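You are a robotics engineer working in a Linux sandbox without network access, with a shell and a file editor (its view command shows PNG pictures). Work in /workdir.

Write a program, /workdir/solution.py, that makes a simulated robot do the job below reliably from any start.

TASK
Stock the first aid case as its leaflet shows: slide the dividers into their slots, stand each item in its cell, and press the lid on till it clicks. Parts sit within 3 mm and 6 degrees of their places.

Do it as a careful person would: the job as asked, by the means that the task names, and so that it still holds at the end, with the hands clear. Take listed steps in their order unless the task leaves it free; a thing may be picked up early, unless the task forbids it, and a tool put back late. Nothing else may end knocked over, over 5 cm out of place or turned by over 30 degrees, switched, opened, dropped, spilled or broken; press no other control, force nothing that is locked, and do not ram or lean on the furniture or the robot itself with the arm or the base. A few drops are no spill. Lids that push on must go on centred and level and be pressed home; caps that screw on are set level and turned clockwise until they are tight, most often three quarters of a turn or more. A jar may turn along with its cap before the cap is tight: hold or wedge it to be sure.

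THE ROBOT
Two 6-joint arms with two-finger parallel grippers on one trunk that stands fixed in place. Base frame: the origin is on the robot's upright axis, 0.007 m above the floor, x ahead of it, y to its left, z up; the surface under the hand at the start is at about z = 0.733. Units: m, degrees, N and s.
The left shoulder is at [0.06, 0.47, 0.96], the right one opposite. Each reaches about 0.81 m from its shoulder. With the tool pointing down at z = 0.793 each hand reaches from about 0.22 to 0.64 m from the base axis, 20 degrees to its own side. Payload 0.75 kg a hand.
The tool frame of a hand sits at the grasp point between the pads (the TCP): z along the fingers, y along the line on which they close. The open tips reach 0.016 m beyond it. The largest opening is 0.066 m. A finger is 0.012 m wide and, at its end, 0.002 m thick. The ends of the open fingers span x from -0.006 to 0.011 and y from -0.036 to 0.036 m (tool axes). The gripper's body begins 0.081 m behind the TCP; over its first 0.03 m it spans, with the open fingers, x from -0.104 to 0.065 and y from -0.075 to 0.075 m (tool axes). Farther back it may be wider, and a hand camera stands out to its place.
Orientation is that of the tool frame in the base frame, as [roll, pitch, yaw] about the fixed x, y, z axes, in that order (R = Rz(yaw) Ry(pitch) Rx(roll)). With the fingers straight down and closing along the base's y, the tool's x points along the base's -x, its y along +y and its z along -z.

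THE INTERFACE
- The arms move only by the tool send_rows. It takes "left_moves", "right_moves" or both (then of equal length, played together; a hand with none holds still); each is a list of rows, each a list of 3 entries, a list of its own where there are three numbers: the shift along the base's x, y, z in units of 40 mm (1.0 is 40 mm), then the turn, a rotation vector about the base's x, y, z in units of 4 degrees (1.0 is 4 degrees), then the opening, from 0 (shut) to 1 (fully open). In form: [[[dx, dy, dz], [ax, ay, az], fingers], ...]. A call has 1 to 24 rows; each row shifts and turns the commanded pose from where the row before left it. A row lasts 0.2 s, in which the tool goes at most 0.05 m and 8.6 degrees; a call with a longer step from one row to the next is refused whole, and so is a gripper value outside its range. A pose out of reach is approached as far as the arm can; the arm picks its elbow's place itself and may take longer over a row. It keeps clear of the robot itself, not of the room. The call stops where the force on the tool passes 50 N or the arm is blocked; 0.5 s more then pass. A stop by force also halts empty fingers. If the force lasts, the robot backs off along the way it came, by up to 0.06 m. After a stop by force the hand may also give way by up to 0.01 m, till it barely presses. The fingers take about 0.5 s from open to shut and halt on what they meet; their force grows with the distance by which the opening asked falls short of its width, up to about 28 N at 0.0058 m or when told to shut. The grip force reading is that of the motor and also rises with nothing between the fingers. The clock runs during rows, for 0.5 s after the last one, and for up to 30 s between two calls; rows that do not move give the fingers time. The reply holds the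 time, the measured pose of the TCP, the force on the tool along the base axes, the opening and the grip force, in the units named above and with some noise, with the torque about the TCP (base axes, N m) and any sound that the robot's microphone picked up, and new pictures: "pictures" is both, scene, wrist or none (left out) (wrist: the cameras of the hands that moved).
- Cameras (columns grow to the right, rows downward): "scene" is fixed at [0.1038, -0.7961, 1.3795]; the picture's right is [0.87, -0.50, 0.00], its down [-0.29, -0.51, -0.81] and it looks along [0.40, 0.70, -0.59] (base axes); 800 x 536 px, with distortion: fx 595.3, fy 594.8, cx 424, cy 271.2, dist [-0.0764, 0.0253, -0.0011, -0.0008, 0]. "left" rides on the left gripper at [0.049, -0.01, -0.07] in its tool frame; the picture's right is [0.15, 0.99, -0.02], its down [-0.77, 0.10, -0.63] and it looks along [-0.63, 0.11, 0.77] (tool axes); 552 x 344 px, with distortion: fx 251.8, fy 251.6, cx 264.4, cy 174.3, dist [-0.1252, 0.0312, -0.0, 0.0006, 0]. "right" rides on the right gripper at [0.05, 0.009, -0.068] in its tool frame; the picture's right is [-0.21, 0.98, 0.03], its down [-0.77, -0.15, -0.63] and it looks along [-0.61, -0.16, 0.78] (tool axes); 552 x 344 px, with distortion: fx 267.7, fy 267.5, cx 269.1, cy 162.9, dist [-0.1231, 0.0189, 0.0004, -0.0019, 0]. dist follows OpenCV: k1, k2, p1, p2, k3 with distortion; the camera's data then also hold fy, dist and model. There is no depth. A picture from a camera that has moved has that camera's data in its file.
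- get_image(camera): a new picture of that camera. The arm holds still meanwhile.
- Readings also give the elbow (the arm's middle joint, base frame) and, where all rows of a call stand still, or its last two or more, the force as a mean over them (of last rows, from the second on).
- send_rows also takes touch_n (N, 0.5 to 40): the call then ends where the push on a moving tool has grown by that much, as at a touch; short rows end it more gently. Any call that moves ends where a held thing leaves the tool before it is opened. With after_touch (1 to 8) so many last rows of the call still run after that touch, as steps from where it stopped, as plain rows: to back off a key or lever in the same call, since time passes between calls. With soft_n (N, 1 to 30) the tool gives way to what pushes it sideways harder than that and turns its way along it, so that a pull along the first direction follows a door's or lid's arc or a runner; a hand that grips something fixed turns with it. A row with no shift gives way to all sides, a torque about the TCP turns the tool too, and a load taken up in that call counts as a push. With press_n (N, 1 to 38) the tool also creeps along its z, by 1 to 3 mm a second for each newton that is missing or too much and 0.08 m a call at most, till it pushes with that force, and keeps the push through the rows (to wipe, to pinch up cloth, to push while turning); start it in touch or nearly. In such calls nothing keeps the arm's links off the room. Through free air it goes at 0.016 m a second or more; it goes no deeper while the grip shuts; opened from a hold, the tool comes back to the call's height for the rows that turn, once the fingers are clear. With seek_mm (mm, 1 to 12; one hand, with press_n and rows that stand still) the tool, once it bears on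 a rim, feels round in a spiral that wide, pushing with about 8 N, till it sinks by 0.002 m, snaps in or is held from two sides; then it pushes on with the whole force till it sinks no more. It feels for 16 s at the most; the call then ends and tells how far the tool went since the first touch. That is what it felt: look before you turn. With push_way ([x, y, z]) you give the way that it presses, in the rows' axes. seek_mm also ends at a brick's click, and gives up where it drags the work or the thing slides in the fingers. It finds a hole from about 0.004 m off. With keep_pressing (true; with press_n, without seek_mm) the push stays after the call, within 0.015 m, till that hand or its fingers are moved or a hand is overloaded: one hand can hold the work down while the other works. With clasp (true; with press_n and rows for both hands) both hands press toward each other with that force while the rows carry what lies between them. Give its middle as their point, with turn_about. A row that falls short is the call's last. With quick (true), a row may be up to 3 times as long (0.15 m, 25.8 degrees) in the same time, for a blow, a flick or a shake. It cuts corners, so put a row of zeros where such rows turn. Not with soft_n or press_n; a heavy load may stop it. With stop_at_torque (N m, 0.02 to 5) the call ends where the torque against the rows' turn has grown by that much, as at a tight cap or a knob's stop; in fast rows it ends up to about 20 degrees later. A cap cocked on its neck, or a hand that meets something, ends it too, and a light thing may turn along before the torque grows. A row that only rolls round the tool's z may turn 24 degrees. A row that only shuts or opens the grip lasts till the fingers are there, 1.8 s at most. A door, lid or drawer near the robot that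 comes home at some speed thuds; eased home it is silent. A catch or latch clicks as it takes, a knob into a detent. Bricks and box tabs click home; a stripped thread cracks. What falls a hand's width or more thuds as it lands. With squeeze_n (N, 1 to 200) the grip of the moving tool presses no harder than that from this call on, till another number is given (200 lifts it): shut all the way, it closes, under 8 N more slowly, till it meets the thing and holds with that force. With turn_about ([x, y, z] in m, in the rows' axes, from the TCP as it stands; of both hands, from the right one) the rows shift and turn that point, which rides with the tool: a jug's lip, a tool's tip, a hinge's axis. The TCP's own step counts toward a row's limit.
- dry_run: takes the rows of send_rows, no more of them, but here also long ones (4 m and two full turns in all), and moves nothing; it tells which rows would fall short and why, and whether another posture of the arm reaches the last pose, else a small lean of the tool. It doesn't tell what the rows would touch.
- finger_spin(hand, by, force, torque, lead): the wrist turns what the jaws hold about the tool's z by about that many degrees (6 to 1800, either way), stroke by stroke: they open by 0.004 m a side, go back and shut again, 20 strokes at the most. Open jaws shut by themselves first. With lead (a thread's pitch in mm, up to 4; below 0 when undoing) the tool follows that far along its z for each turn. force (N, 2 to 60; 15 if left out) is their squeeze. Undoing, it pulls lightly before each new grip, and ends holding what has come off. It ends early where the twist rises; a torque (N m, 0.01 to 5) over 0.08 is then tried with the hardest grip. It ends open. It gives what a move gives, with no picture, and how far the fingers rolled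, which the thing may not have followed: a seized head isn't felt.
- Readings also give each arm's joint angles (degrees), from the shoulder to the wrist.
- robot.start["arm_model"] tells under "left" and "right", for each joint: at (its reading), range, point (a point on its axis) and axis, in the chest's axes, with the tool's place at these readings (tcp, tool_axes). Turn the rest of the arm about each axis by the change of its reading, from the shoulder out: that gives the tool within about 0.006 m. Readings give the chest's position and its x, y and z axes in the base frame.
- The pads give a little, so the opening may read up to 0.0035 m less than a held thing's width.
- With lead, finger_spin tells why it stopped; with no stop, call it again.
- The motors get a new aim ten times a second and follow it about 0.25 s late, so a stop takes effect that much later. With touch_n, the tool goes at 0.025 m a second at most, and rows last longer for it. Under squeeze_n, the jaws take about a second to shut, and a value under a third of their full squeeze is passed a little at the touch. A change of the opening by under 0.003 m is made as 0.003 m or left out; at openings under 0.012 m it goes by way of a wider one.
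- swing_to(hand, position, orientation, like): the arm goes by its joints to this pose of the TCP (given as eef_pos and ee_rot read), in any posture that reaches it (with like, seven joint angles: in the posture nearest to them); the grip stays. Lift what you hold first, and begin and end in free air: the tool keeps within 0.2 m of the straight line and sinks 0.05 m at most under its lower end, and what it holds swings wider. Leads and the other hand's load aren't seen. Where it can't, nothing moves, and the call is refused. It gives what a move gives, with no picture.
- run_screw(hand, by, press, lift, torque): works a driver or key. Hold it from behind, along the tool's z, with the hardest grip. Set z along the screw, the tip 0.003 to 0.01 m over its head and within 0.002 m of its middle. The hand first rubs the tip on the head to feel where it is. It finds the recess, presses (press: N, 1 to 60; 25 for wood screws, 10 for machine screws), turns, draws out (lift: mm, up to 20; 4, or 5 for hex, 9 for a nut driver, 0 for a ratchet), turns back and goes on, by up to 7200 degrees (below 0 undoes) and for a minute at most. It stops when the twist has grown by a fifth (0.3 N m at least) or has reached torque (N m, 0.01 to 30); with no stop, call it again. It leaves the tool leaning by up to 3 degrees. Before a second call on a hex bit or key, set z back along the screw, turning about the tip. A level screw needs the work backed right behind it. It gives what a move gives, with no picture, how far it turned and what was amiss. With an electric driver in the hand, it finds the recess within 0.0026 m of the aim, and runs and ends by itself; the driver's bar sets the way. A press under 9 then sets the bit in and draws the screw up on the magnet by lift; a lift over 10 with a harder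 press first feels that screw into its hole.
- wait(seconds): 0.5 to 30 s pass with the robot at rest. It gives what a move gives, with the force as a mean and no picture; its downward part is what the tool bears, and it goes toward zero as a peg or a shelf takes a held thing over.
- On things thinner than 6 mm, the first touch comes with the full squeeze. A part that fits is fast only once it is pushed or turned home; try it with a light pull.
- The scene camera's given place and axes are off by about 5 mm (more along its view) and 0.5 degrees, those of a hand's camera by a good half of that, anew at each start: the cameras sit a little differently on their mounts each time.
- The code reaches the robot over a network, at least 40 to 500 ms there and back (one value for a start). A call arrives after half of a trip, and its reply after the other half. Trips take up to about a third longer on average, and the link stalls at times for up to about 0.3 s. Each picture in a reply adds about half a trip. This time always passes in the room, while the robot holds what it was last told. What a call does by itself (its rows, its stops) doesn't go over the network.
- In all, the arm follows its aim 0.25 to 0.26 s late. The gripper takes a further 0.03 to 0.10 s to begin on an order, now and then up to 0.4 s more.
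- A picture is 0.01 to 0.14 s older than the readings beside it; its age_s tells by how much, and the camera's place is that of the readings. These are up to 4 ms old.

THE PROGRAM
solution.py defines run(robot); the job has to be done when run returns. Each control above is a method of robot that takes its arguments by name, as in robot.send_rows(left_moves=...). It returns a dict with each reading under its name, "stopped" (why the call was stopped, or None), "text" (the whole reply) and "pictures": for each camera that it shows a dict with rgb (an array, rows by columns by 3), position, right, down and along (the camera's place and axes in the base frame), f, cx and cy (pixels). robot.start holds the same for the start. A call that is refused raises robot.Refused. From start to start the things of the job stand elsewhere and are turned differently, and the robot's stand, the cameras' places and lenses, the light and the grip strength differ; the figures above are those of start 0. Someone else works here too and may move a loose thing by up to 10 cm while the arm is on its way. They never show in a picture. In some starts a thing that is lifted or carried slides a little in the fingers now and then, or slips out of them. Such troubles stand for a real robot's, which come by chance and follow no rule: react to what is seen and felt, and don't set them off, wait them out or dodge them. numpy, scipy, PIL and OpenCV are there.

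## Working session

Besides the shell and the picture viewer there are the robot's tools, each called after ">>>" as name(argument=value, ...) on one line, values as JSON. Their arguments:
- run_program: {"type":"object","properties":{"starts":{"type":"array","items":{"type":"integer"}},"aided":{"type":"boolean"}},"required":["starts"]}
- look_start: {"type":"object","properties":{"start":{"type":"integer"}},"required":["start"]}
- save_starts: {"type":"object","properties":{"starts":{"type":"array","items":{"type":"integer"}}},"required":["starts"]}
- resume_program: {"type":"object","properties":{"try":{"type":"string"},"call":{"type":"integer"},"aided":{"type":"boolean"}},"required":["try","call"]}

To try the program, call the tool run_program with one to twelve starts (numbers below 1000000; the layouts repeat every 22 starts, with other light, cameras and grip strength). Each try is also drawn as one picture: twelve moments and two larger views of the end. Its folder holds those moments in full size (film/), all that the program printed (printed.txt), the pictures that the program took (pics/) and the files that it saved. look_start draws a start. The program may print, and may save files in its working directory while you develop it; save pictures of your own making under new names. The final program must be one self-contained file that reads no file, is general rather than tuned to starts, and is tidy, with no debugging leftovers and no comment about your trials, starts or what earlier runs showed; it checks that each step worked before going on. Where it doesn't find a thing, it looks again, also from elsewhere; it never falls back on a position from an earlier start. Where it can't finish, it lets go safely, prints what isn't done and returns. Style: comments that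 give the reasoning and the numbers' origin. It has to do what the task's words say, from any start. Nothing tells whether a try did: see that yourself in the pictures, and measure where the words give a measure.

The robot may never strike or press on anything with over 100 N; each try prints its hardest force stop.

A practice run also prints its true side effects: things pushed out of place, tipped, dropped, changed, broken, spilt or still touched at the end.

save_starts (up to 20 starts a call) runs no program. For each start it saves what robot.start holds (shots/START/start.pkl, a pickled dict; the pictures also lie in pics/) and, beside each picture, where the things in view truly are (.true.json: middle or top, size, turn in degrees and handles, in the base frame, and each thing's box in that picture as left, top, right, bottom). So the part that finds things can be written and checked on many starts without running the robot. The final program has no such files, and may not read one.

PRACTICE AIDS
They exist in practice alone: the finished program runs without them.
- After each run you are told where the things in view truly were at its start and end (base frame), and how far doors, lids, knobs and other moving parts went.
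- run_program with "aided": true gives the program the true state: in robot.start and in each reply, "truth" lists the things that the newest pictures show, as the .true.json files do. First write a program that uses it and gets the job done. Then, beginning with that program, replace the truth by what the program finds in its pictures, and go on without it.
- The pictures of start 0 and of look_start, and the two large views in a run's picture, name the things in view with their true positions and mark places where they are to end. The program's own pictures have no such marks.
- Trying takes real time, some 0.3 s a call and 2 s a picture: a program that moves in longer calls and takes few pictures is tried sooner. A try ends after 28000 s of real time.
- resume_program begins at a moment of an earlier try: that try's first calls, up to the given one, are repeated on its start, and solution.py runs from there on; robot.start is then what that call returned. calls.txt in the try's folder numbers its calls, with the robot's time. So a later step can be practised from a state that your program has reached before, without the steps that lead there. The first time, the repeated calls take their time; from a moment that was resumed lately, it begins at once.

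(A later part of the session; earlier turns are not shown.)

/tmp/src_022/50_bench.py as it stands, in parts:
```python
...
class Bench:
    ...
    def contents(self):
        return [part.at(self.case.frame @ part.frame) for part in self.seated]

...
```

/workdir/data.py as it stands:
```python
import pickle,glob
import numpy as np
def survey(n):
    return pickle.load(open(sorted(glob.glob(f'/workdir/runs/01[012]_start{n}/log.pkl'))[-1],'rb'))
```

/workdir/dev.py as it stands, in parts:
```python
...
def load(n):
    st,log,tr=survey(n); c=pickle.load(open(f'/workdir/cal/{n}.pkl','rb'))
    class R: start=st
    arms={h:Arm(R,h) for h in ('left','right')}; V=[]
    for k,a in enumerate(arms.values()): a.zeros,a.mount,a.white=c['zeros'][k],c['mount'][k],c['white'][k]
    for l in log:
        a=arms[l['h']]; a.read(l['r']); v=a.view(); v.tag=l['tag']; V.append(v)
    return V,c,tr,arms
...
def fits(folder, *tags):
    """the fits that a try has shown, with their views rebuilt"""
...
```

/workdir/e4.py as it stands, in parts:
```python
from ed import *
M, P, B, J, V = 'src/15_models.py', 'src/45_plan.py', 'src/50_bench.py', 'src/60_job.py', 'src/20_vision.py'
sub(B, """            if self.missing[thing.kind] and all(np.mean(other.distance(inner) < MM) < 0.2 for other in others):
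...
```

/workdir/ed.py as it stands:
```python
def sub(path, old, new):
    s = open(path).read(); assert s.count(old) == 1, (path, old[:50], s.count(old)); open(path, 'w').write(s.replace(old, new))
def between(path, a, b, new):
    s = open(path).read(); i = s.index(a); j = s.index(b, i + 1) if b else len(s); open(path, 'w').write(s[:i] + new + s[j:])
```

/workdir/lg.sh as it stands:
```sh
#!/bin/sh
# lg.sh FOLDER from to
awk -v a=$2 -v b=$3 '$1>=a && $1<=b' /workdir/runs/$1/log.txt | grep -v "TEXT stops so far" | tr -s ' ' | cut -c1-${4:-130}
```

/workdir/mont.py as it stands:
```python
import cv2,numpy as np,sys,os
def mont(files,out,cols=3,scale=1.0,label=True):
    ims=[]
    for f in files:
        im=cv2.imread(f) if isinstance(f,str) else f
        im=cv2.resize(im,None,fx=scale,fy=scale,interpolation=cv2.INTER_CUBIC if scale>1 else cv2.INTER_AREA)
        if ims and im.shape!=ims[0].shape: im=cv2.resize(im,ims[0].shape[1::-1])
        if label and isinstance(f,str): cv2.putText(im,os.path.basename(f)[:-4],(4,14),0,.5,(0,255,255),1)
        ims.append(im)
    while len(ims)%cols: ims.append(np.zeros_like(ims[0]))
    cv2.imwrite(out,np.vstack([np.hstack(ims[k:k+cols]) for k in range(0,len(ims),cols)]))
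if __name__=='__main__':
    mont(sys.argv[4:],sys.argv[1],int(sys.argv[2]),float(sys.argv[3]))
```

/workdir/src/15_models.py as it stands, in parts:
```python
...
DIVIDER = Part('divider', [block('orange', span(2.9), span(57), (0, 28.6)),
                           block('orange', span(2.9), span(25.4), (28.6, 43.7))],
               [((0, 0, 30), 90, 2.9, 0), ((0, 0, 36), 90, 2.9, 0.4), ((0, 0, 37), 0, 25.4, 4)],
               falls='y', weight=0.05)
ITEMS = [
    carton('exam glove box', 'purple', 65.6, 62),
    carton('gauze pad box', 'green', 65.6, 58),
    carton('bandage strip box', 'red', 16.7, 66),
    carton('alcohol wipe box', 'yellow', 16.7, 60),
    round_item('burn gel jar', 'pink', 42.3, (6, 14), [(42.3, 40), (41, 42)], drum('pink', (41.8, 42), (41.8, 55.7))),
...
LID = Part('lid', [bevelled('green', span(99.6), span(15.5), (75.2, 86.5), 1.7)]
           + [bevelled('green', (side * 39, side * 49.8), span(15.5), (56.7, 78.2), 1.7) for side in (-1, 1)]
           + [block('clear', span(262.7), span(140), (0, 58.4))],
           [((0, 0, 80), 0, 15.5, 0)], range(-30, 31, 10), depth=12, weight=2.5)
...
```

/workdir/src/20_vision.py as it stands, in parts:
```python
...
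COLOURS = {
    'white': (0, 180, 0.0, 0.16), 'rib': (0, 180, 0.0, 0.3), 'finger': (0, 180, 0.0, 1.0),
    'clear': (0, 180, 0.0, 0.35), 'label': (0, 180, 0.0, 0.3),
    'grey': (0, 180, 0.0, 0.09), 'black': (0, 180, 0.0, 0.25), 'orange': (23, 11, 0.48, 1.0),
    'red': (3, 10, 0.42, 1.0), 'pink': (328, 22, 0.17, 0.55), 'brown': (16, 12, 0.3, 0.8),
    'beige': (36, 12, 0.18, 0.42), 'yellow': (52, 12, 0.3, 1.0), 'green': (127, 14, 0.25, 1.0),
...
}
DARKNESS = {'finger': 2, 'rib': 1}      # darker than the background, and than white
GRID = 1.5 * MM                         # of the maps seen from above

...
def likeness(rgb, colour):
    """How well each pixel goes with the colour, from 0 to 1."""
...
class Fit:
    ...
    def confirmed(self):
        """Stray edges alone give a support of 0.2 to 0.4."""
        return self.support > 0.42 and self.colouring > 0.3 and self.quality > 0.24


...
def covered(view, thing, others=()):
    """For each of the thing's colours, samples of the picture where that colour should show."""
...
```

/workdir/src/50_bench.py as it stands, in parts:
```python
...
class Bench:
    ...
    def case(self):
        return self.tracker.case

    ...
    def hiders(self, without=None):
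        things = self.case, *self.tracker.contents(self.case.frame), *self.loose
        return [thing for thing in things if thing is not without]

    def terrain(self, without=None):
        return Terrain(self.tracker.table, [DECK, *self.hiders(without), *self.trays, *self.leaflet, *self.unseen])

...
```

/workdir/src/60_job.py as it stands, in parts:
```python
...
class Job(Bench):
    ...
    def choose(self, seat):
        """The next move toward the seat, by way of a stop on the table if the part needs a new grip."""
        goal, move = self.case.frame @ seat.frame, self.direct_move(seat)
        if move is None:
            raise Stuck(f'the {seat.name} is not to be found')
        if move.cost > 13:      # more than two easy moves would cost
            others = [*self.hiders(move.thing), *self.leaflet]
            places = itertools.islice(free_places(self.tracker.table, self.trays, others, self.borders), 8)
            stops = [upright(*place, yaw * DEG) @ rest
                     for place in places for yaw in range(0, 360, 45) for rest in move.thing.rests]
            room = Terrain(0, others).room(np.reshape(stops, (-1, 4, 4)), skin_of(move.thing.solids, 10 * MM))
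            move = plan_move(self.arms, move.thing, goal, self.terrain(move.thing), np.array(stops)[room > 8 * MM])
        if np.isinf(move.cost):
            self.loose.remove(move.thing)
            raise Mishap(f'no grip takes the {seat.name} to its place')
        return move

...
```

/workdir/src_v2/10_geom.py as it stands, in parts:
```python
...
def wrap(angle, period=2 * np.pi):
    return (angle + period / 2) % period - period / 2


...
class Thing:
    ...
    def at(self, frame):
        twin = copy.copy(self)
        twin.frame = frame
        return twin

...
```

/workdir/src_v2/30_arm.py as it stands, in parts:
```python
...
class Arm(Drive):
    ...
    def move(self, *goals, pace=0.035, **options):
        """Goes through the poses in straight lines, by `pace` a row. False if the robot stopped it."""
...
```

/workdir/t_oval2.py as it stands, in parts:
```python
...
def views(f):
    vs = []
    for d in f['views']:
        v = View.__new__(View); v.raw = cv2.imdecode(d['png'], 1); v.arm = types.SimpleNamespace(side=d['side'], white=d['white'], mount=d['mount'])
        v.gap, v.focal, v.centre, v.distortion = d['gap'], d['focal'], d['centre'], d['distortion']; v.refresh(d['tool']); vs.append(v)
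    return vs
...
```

```bash
cd /workdir && python3 sm.py 053; python3 t_lidshift.py 053
```

```text
== 053_start187
  35 CASE NOT SEEN | 
  474 FINAL ban[1.8,-0.4] | 
== 053_start190
  358 fit before s0.05 c0.03 n172 | eye wash  l c0.5 L5
  358 MISHAP the eye wash bottle is not where it was | eye wash  l c0.5 L5
  360 SEARCH ['eye wash bottle'] [539. 430.8 877.2] | eye wash  l c0.5 L5
  464 FINAL eye[-0.2,-1.9] | 
== 053_start191
  27 missing ['divider', 'divider', 'divider'] | 
  27 SEARCH ['divider', 'divider', 'divider'] [204.9 360.3 952.8] | 
  30 SEARCH ['divider', 'divider', 'divider'] [511.8 -198.5 744. ] | 
  34 SEARCH ['divider'] [326.9 416.3 744. ] | 
  38 SEARCH ['divider'] [498.4 132.5 744. ] | 
  41 SEARCH ['divider'] [204.9 510.3 952.8] | 
  44 SEARCH ['divider'] [204.9 210.3 952.8] | 
  47 SEARCH ['divider'] [511.8 -48.5 744. ] | 
  51 SEARCH ['divider', 'divider'] [511.8 -348.5 744. ] | 
  381 UNSEATED alcohol wipe box | alcohol w l c1.1 L10
  396 SEAT alcohol wipe box [1.1 -1.4 1.8 -0.6 0.3 0.5] s0.85 c0.95 | alcohol w r c-2.1 L5
  504 FINAL | 
== 053_start192
  260 SEAT elastic bandage [-0.1 2.4 -0.7 1.3 -2.1 2.3] s0.70 c0.83 | elastic b l c2.0 L15
  430 SEAT eye wash bottle [-0.3 2.3 -0.1 -0.3 -0.6 -0.1] s0.63 c0.67 | gauze pad l c1.2 L10
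  461 FINAL gau[1.2,-1.5] | 
== 053_start193
  306 fit held s0.44 c0.90 n162 | iodine bo l c0.6 L5
  425 UNSEATED bandage strip box | bandage s l c1.8 L12
  462 SEAT exam glove box [1. 2.4 0.2 0.3 0.6 -0.4] s0.87 c0.75 | gauze pad l c0.9 L10
  463 UNSEATED exam glove box | gauze pad l c0.9 L10
  463 MISHAP the exam glove box has shifted in its cell | gauze pad l c0.9 L10
  484 fit before s0.34 c0.82 n170 | lid r c1.5 L25
  484 MISHAP the lid is not where it was | lid r c1.5 L25
  484 SEARCH ['lid'] [473.6 -381. 861.7] | lid r c1.5 L25
  518 FINAL | 
== 053_start194
  485 FINAL ban[-1.7,-1.2] | 
== 053_start195
  263 SEAT elastic bandage [-2. -0.9 -2.4 1.2 -0.1 3.8] s0.68 c0.98 | elastic b l c0.4 L0
  462 FINAL ban[2.2,-0.1] iod[1.2,1.5] | 
== 053_start196
  234 surprise 6.3 | divider r c0.6 L5
  235 surprise 7.1 | divider r c0.6 L5
  236 surprise 6.1 | divider r c0.6 L5
  237 surprise 6.1 | divider r c0.6 L5
  238 surprise 9.8 | divider r c0.6 L5
  240 surprise 10.0 | divider r c0.6 L5
  242 surprise 8.0 | divider r c0.6 L5
  244 surprise 8.6 | divider r c0.6 L5
  245 surprise 6.1 | divider r c0.6 L5
  471 FINAL ela[-0.6,1.7] | 
053_start187 case 0.1 mean (0.1,0.0) most exa (0.1,0.0) end bur 1.8 fails 0
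053_start190 case 1.5 mean (-0.3,-0.1) most gau (-0.9,-0.4) end eye 1.8 fails 0
053_start191 case 0.2 mean (0.0,-0.0) most ela (0.7,-0.3) end ela 1.1 fails 0
053_start192 case 0.8 mean (-0.3,0.1) most eye (-0.7,-0.5) end gau 1.6 fails 0
053_start193 case 0.4 mean (-0.3,-0.1) most exa (-0.4,-0.1) end iod 1.3 fails 0
053_start194 case 0.0 mean (-0.0,-0.0) most ela (-0.0,-0.0) end ban 1.5 fails 0
053_start195 case 0.8 mean (0.6,0.2) most eye (1.6,0.4) end ela 2.0 fails 0
053_start196 case 1.0 mean (-0.2,0.2) most gau (-1.0,-0.1) end ela 1.6 fails 0
```

```bash
cd /workdir; ./lg.sh 053_start191 20 56 120 | grep "divider\|SEARCH" | awk '{c=substr($(NF-1),2)+0; s=substr($(NF-2),2)+0; if ((c>0.12 && s>.45) || $2=="SEARCH") print}' | uniq | head -50; cd runs/053_start191; python3 ../../mont.py /workdir/m.jpg 2 0.8 $(ls d02*all.jpg | head -4)
```

```text
 22 fit divider (494.5 -326.8 748.6 y92.7 t0.0) s0.82 c0.67 n242
 22 fit divider (468.5 -229.5 748.6 y105.3 t0.0) s0.82 c0.55 n267
 22 fit divider (434.2 -311.3 748.8 y122.0 t0.0) s0.80 c0.41 n346
 22 fit divider (400.6 -259.2 748.6 y111.2 t0.0) s0.76 c0.41 n351
 22 fit divider (379.4 -186.9 749.1 y124.2 t0.0) s0.81 c0.32 n398
 22 fit divider (458.6 -205.5 748.3 y111.9 t0.0) s0.81 c0.28 n307
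 22 fit divider (429.1 -141.1 748.8 y111.1 t0.0) s0.77 c0.28 n336
 22 fit divider (370.5 -144.8 748.9 y109.6 t0.0) s0.74 c0.24 n307
 27 SEARCH ['divider', 'divider', 'divider'] [204.9 360.3 952.8]
 30 fit divider (398.2 311.7 746.0 y78.5 t0.0) s0.56 c0.13 n35
 30 SEARCH ['divider', 'divider', 'divider'] [ 511.8 -198.5 744. ]
 34 fit divider (428.8 -141.2 748.7 y110.8 t0.0) s0.84 c0.37 n181
 34 fit divider (370.2 -144.7 748.5 y109.3 t0.0) s0.77 c0.38 n251
 34 fit divider (458.5 -205.7 748.5 y111.8 t0.0) s0.87 c0.24 n335
 34 fit divider (428.8 -141.2 748.7 y110.8 t0.0) s0.83 c0.37 n180
 34 fit divider (428.8 -141.2 748.6 y110.8 t0.0) s0.84 c0.37 n180
 34 fit divider (370.2 -144.7 748.5 y109.3 t0.0) s0.77 c0.38 n250
 34 fit divider (371.8 -147.0 747.9 y109.0 t0.0) s0.63 c0.36 n257
 34 fit divider (458.5 -205.7 748.5 y111.8 t0.0) s0.86 c0.24 n336
 34 fit divider (376.7 -153.4 748.0 y109.6 t0.0) s0.49 c0.16 n257
 34 fit divider (391.8 -204.9 784.3 y122.7 t10.6) s0.48 c0.27 n328
 34 fit divider (431.2 -149.8 750.5 y105.4 t90.6) s0.48 c0.17 n232
 34 fit divider (459.4 -231.8 748.5 y105.6 t0.0) s0.53 c0.20 n114
 34 fit divider (383.4 -186.1 786.9 y112.8 t87.6) s0.50 c0.15 n228
 34 fit divider (428.8 -141.2 748.7 y110.8 t0.0) s0.84 c0.37 n181
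 34 fit divider (370.2 -144.7 748.5 y109.2 t0.0) s0.77 c0.38 n250
 34 fit divider (458.5 -205.7 748.5 y111.8 t0.0) s0.87 c0.24 n335
 34 SEARCH ['divider'] [326.9 416.3 744. ]
 38 fit divider (528.7 268.3 742.1 y-82.8 t90.5) s0.73 c0.17 n35
 38 fit divider (445.6 229.5 746.6 y97.5 t101.1) s0.55 c0.15 n18
 38 fit divider (432.2 258.9 769.4 y94.5 t89.3) s0.55 c0.14 n37
 38 fit divider (438.7 267.7 766.3 y94.2 t83.6) s0.53 c0.13 n38
 38 SEARCH ['divider'] [498.4 132.5 744. ]
 41 fit divider (743.0 50.5 750.0 y80.1 t0.0) s0.57 c0.29 n108
 41 fit divider (432.9 -108.2 781.4 y112.5 t13.2) s0.48 c0.71 n167
 41 fit divider (432.6 -135.3 780.9 y113.6 t79.7) s0.47 c0.70 n150
 41 fit divider (439.0 -125.1 762.8 y123.3 t13.7) s0.46 c0.74 n160
 41 fit divider (731.0 205.7 762.9 y105.7 t11.0) s0.46 c0.51 n82
 41 fit divider (262.4 91.2 793.7 y128.2 t11.9) s0.48 c0.52 n30
 41 fit divider (412.1 -88.8 791.1 y125.2 t17.4) s0.47 c0.37 n136
 41 fit divider (741.4 51.3 751.4 y80.7 t0.0) s0.55 c0.30 n99
 41 fit divider (740.9 211.4 789.4 y-103.2 t94.3) s0.68 c0.20 n94
 41 fit divider (731.6 83.0 780.3 y178.9 t89.6) s0.58 c0.23 n162
 41 fit divider (731.0 56.1 749.0 y-1.9 t75.7) s0.59 c0.23 n110
 41 fit divider (744.9 79.6 769.4 y177.8 t91.7) s0.56 c0.23 n143
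 41 fit divider (703.4 84.2 776.4 y-1.7 t83.2) s0.65 c0.20 n154
 41 fit divider (721.6 229.9 785.4 y8.7 t90.3) s0.63 c0.20 n123
 41 fit divider (735.7 219.5 773.4 y-21.9 t89.9) s0.52 c0.21 n103
 41 fit divider (728.6 231.6 775.5 y-1.1 t85.1) s0.61 c0.18 n128
 41 fit divider (734.6 76.0 747.1 y1.4 t79.8) s0.62 c0.18 n101
```

View /workdir/m.jpg

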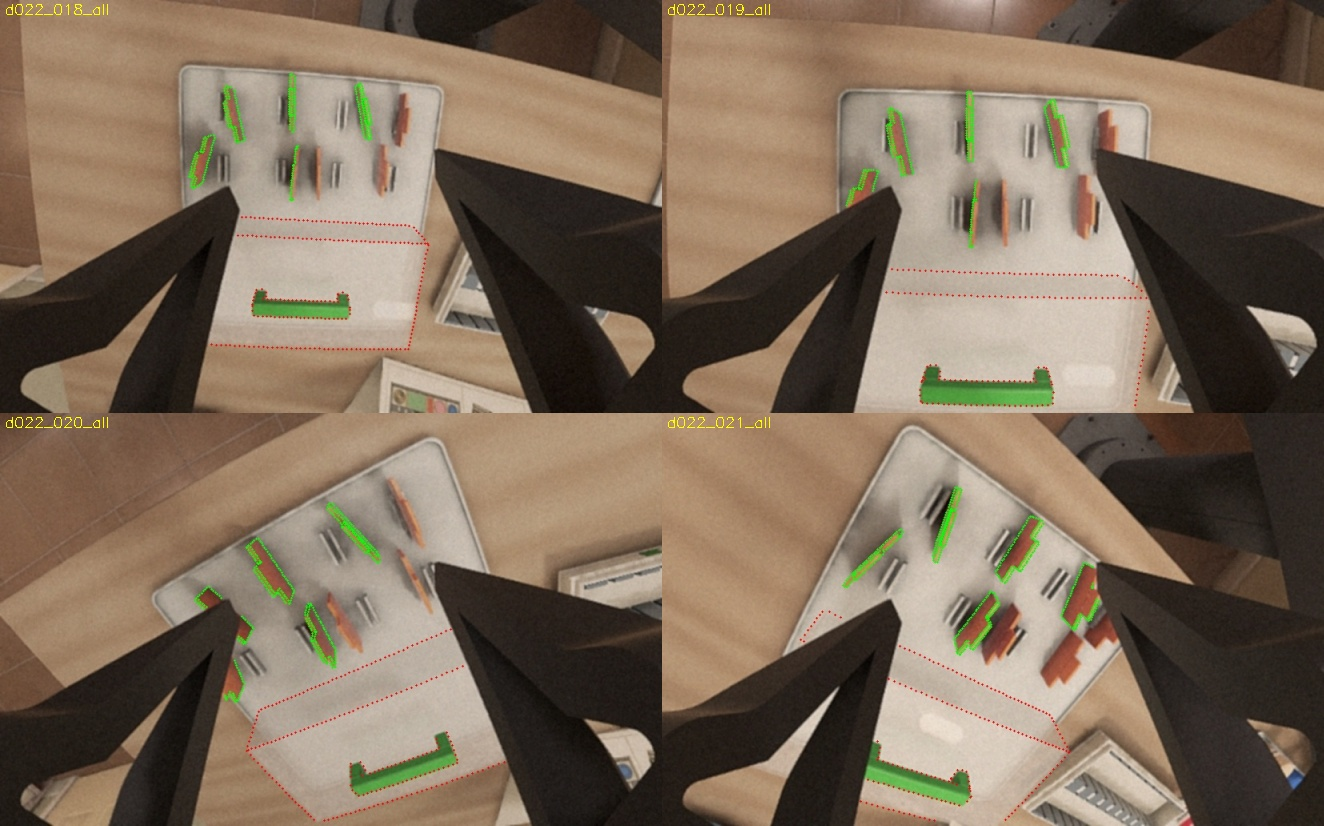

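```bash
cd /workdir && cat > t_col.py <<'EOF'
from dev import *
import collections, os
from multiprocessing import Pool
def one(d):
    folder = d.split('/')[-1]; out = {}
    try: F = [f for f in fits(folder, *[t.name for t in (DIVIDER, LID, *ITEMS)]) if f.call <= 29 and f.support > .6]
    except Exception as e: return folder, out
    for name in {f.name for f in F}:
        px = []; cs = []
        for f in [f for f in F if f.name == name][:8 if name == 'divider' else 1]:
            t = f.thing.sign.at(f.thing.frame); r = np.concatenate([covered(v, t, f.others).get(t.colour, np.zeros((0, 3))) for v in f.views]).astype(np.float32)
            if len(r): px.append(r); cs.append(likeness(r[None], t.colour).mean())
        if px: out[t.colour] = (np.concatenate(px)[::3], cs, f.views[0].arm.white)
    return folder, out
if __name__ == '__main__':
    D = {}
    for d in sorted(glob.glob('runs/0[345]*')):
        if os.path.exists(d + '/fits.pkl'): D[d.split('start')[1]] = d
    R = dict(Pool(2).map(one, list(D.values()))); pickle.dump(R, open('col.pkl', 'wb')); print(len(R))
EOF
OMP_NUM_THREADS=1 timeout 550 python3 t_col.py 2>&1 | tail -3
cat > t_col2.py <<'EOF'
from dev import *
R = pickle.load(open('col.pkl', 'rb'))
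for colour in ['orange', *[t.colour for t in ITEMS]]:
    rows = []
    for f, o in R.items():
        if colour in o:
            h, s, v = cv2.cvtColor(o[colour][0][None] + np.float32(6), cv2.COLOR_RGB2HSV)[0].T; m = COLOURS[colour][0]
            rows.append((likeness(o[colour][0][None], colour).mean(), np.median(wrap(h - m, 360)) + m, np.median(s), np.median(v), f[9:]))
    A = np.array([r[:4] for r in rows]); rows.sort()
    print(colour, COLOURS[colour], len(rows), 'hue %.0f..%.0f sat %.2f..%.2f (%.2f)' % (A[:, 1].min(), A[:, 1].max(), A[:, 2].min(), A[:, 2].max(), np.median(A[:, 2])), ' | '.join('%.2f h%.0f s%.2f v%.0f #%s' % r for r in rows[:3]))
EOF
python3 t_col2.py
```

```text
71
orange (23, 11, 0.48, 1.0) 69 hue 13..32 sat 0.38..0.67 (0.54) 0.38 h15 s0.38 v159 #191 | 0.57 h15 s0.44 v135 #179 | 0.57 h16 s0.44 v211 #150
purple (276, 13, 0.22, 1.0) 69 hue 262..281 sat 0.25..0.41 (0.31) 0.63 h280 s0.27 v233 #132 | 0.65 h276 s0.25 v236 #72 | 0.66 h279 s0.27 v155 #75
green (127, 14, 0.25, 1.0) 69 hue 112..141 sat 0.27..0.62 (0.48) 0.50 h117 s0.28 v139 #150 | 0.57 h128 s0.30 v138 #194 | 0.62 h128 s0.27 v172 #190
red (3, 10, 0.42, 1.0) 69 hue -13..17 sat 0.25..0.57 (0.47) 0.36 h-4 s0.25 v179 #164 | 0.48 h6 s0.34 v203 #72 | 0.50 h12 s0.37 v201 #142
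yellow (52, 12, 0.3, 1.0) 69 hue 38..61 sat 0.32..0.69 (0.52) 0.73 h51 s0.32 v227 #72 | 0.75 h43 s0.33 v211 #132 | 0.77 h41 s0.42 v190 #191
pink (328, 22, 0.17, 0.55) 69 hue 289..348 sat 0.14..0.36 (0.26) 0.44 h289 s0.16 v235 #187 | 0.55 h305 s0.21 v235 #207 | 0.69 h314 s0.14 v250 #174
grey (0, 180, 0.0, 0.09) 69 hue -150..70 sat 0.01..0.09 (0.04) 0.94 h-26 s0.04 v159 #207 | 0.94 h-7 s0.02 v164 #75 | 0.95 h-105 s0.03 v185 #86
beige (36, 12, 0.18, 0.42) 69 hue 27..54 sat 0.13..0.36 (0.24) 0.48 h54 s0.13 v230 #132 | 0.64 h50 s0.19 v226 #145 | 0.80 h42 s0.22 v239 #160
teal (180, 14, 0.33, 1.0) 69 hue 170..195 sat 0.39..0.73 (0.59) 0.83 h184 s0.52 v123 #162 | 0.84 h184 s0.47 v135 #195 | 0.85 h180 s0.59 v148 #74
blue (216, 11, 0.33, 1.0) 65 hue 212..225 sat 0.49..0.69 (0.59) 0.86 h220 s0.49 v139 #148 | 0.90 h217 s0.57 v169 #82 | 0.90 h214 s0.52 v186 #194
brown (16, 12, 0.3, 0.8) 69 hue 4..29 sat 0.22..0.47 (0.34) 0.45 h4 s0.22 v96 #173 | 0.55 h9 s0.27 v110 #74 | 0.56 h10 s0.26 v122 #111
```

```bash
cd /workdir && cat > e5.py <<'EOF'
from ed import *
M, P, B, J, V = 'src/15_models.py', 'src/45_plan.py', 'src/50_bench.py', 'src/60_job.py', 'src/20_vision.py'
between(V, "    'grey': (0, 180, 0.0, 0.09)", "}\nDARKNESS", """    'grey': (0, 180, 0.0, 0.09), 'black': (0, 180, 0.0, 0.25), 'orange': (23, 11, 0.45, 1.0),
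    'red': (2, 11, 0.37, 1.0), 'pink': (322, 26, 0.17, 0.55), 'brown': (16, 12, 0.27, 0.8),
    'beige': (39, 13, 0.17, 0.42), 'yellow': (51, 12, 0.3, 1.0), 'green': (127, 14, 0.23, 1.0),
    'teal': (181, 14, 0.33, 1.0), 'blue': (217, 11, 0.33, 1.0), 'purple': (273, 14, 0.21, 1.0),
""")
sub(V, '''        """Stray edges alone give a support of 0.2 to 0.4."""
        return self.support > 0.42 and self.colouring > 0.3 and self.quality > 0.24
''', '''        """Stray edges alone give a support of 0.2 to 0.4; a clear outline makes up for washed-out colours."""
        return self.support > 0.42 and self.colouring > np.interp(self.support, (0.42, 0.6, 0.72), (0.57, 0.4, 0.2))
''')
sub(B, "things = self.case, *self.tracker.contents(self.case.frame), *self.loose\n", "things = self.case, *self.tracker.contents(self.case.frame), *self.loose, *self.leaflet\n")
sub(B, "*self.trays, *self.leaflet, *self.unseen])", "*self.trays, *self.unseen])")
sub(J, "others = [*self.hiders(move.thing), *self.leaflet]", "others = self.hiders(move.thing)")
EOF
python3 e5.py && ./build.sh dev; ./lg.sh 053_start196 226 256 130 | grep -v "surprise\|truth"
```

```text
2275 solution.py
226 fit case (427.0 28.9 744.5 y-37.7 t0.1) s0.81 c0.98 n405
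226 fit after (74.3 -34.4 6.3 y0.3 t0.4) s0.79 c0.66 n155
226 SEAT divider [-0.6 0.7 0.3 -0. 0.4 0.3] s0.79 c0.66
226 CHECKPOINT 11 cpu 72
226 station (403.0 52.8 744.2 y52.3 t0.0) room [30.9 45. 58.7 75. 91.9 81. 67.8 54. 44.7 37.6 32.1 30. 25.5]
226 slide left (427.0 28.8 744.2 y-37.7 t0.0) (403.0 52.8 744.2 y52.3 t0.0) grip [-128.3 42.9 37.2] cost 1.1
229 fit case (426.9 28.4 744.5 y-37.7 t0.6) s0.76 c0.98 n363
231 feel [-1.3 1.1 -1.7 0.4 0.1 -0.2]
233 gap 0.0065
234 fit case (418.9 24.5 734.9 y-32.1 t1.4) s0.67 c0.98 n184
234 leg [-5.9 -4. -1.9] [-1.5 0.2 -2.4 0.2 0.1 -1.3]
235 fit case (418.4 26.8 735.2 y-25.1 t1.5) s0.66 c0.95 n196
235 leg [-4.4 -4.7 -2.2] [-2.4 -0.3 -2.5 0.1 -0.1 -2.9]
236 fit case (418.8 33.0 732.9 y-15.4 t1.9) s0.68 c0.89 n199
236 leg [-1.8 0.1 0.1] [-4.5 -1. -2.6 0.3 -0.2 -2.7]
237 fit case (420.2 36.5 731.9 y-7.4 t2.2) s0.69 c0.86 n195
237 leg [0.3 1.7 0.4] [-4. -0.5 -2.3 0.2 -0.2 -2.4]
238 fit case (417.9 37.9 730.7 y-0.4 t2.3) s0.70 c0.85 n195
238 leg [ 0.1 0.1 -0.2] [-4.3 0.1 -3. 0.2 -0.2 -2.5]
239 fit case (416.3 40.0 732.0 y7.3 t2.4) s0.67 c0.83 n191
239 leg [0.2 0.3 0.2] [-3.8 -0.5 -1.3 0.4 0. -2.7]
240 fit case (415.3 43.9 730.7 y15.1 t2.5) s0.70 c0.83 n200
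240 leg [1.8 1.3 0.3] [-2.9 -0. -1.7 0.5 -0. -2.2]
241 fit case (411.4 44.8 730.5 y21.9 t2.4) s0.68 c0.80 n193
241 leg [-0.9 1.1 -0.1] [-2.9 0.4 -2.4 0.3 -0.3 -2.3]
242 fit case (411.3 47.8 732.8 y30.2 t1.8) s0.69 c0.84 n193
242 leg [1.2 0.5 0.2] [-1.8 0.5 -2.3 0.2 -0.3 -2.2]
243 fit case (408.7 49.4 730.5 y36.9 t2.4) s0.67 c0.84 n209
243 leg [ 0.5 1.7 -0.1] [-1.4 1.7 -2.2 0.2 -0.2 -2.2]
244 fit case (406.1 51.0 732.3 y45.3 t2.0) s0.68 c0.85 n197
244 leg [ 0.2 -0.5 0.3] [-1.5 0.8 -1.7 0.4 -0.2 -2. ]
245 fit case (403.8 51.8 732.6 y51.8 t2.0) s0.66 c0.87 n200
245 leg [-0.3 -0.6 -0.3] [-1.8 0.4 -1.5 0.3 -0. -2.2]
246 fit case (403.7 52.3 735.1 y52.6 t1.5) s0.68 c0.87 n189
246 leg [-0.5 -1.1 0.1] [-2. -0.8 -0.9 0.2 -0.1 -2.2]
250 fit case (404.2 54.6 742.3 y53.0 t0.6) s0.84 c0.93 n422
250 now (403.8 54.6 741.2 y52.9 t0.0)
250 take elastic bandage left (422.3 307.9 742.5 y30.8 t0.0) cost 1.0 tip [ 0. 0. 37.] axis [ 8.7 0. -99.6]
251 fit before (424.0 307.5 743.3 y0.7 t0.8) s0.84 c0.96 n165
251 shift [ 1.7 -0.4 0.8 0.6 -0.5 -0.1]
253 fit before (423.2 307.3 743.4 y1.3 t0.9) s0.86 c0.98 n188
253 shift [-0.8 -0.2 0.1 0.1 -0.1 0.5]
254 feel [-1. 0.7 0. 0. 0. -0. ]
256 gap 27.8 1.2
```

```bash
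cd /workdir && ls && cat build.sh && wc -l src/*.py && cat force.txt stop_at.txt
```

```text
__pycache__
ana6.py
ana7.py
ana8.py
ana9.py
build.sh
cal
cal0.pkl
cal10.pkl
cal16.pkl
cam.py
col.pkl
data.py
dev.py
dev_view.py
e1.py
e2.py
e3.py
e4.py
e5
e5.py
ed.py
ev.py
exp1.py
exp2.py
exp_b.py
exp_cal.py
exp_pinch.py
exp_survey.py
final_v2.py
fing.py
fingers.pkl
fitcase.py
fitfinger.py
force.txt
fr.py
glare.pkl
jt.py
kin.py
lg.sh
lidviews.pkl
m.jpg
method.txt
mont.py
mounts.pkl
old_chain.py
oval.pkl
oval2.pkl
pics
place.pkl
plot.py
probe.py
rel.py
replay.py
resume.txt
runs
shots
sm.py
solution.py
src
src_v2
start0
stop_at.txt
t.py
t_adj.py
t_b2.py
t_b3.py
t_b4.py
t_b5.py
t_band.py
t_best.py
t_budget.py
t_case.py
t_col.py
t_col2.py
t_div.py
t_face.py
t_feel.py
t_fing.py
t_glare.py
t_hand.py
t_hand2.py
t_hand3.py
t_items.py
t_jolt.py
t_k.py
t_l.py
t_leaf.py
t_leaf2.py
t_leaf3.py
t_leaf4.py
t_lid.py
t_lid2.py
t_lid3.py
t_lid4.py
t_lidshift.py
t_map.py
t_map2.py
t_one.py
t_order.py
t_oval.py
t_oval2.py
t_oval3.py
t_oval4.py
t_place.py
t_plan.py
t_plan2.py
t_press.py
t_round.py
t_round2.py
t_shape.py
t_shape2.py
t_snap.py
t_state.py
t_station.py
t_tray.py
t_tray2.py
t_tray3.py
t_wide.py
t_z.py
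tail_dev.py
tk.py
tq.py
tr.py
v
#!/bin/sh
# build.sh dev | final
cd /workdir
if [ "$1" = final ]; then cat src/*.py | grep -v '#DEV$' > solution.py; else cat src/*.py tail_dev.py $2 > solution.py; fi
python3 -m py_compile solution.py && wc -l solution.py
   244 src/10_geom.py
   181 src/15_models.py
   320 src/20_vision.py
   328 src/30_arm.py
    84 src/40_case.py
    45 src/42_leaflet.py
   197 src/45_plan.py
   262 src/50_bench.py
   500 src/60_job.py
  2161 total
0
-1
```

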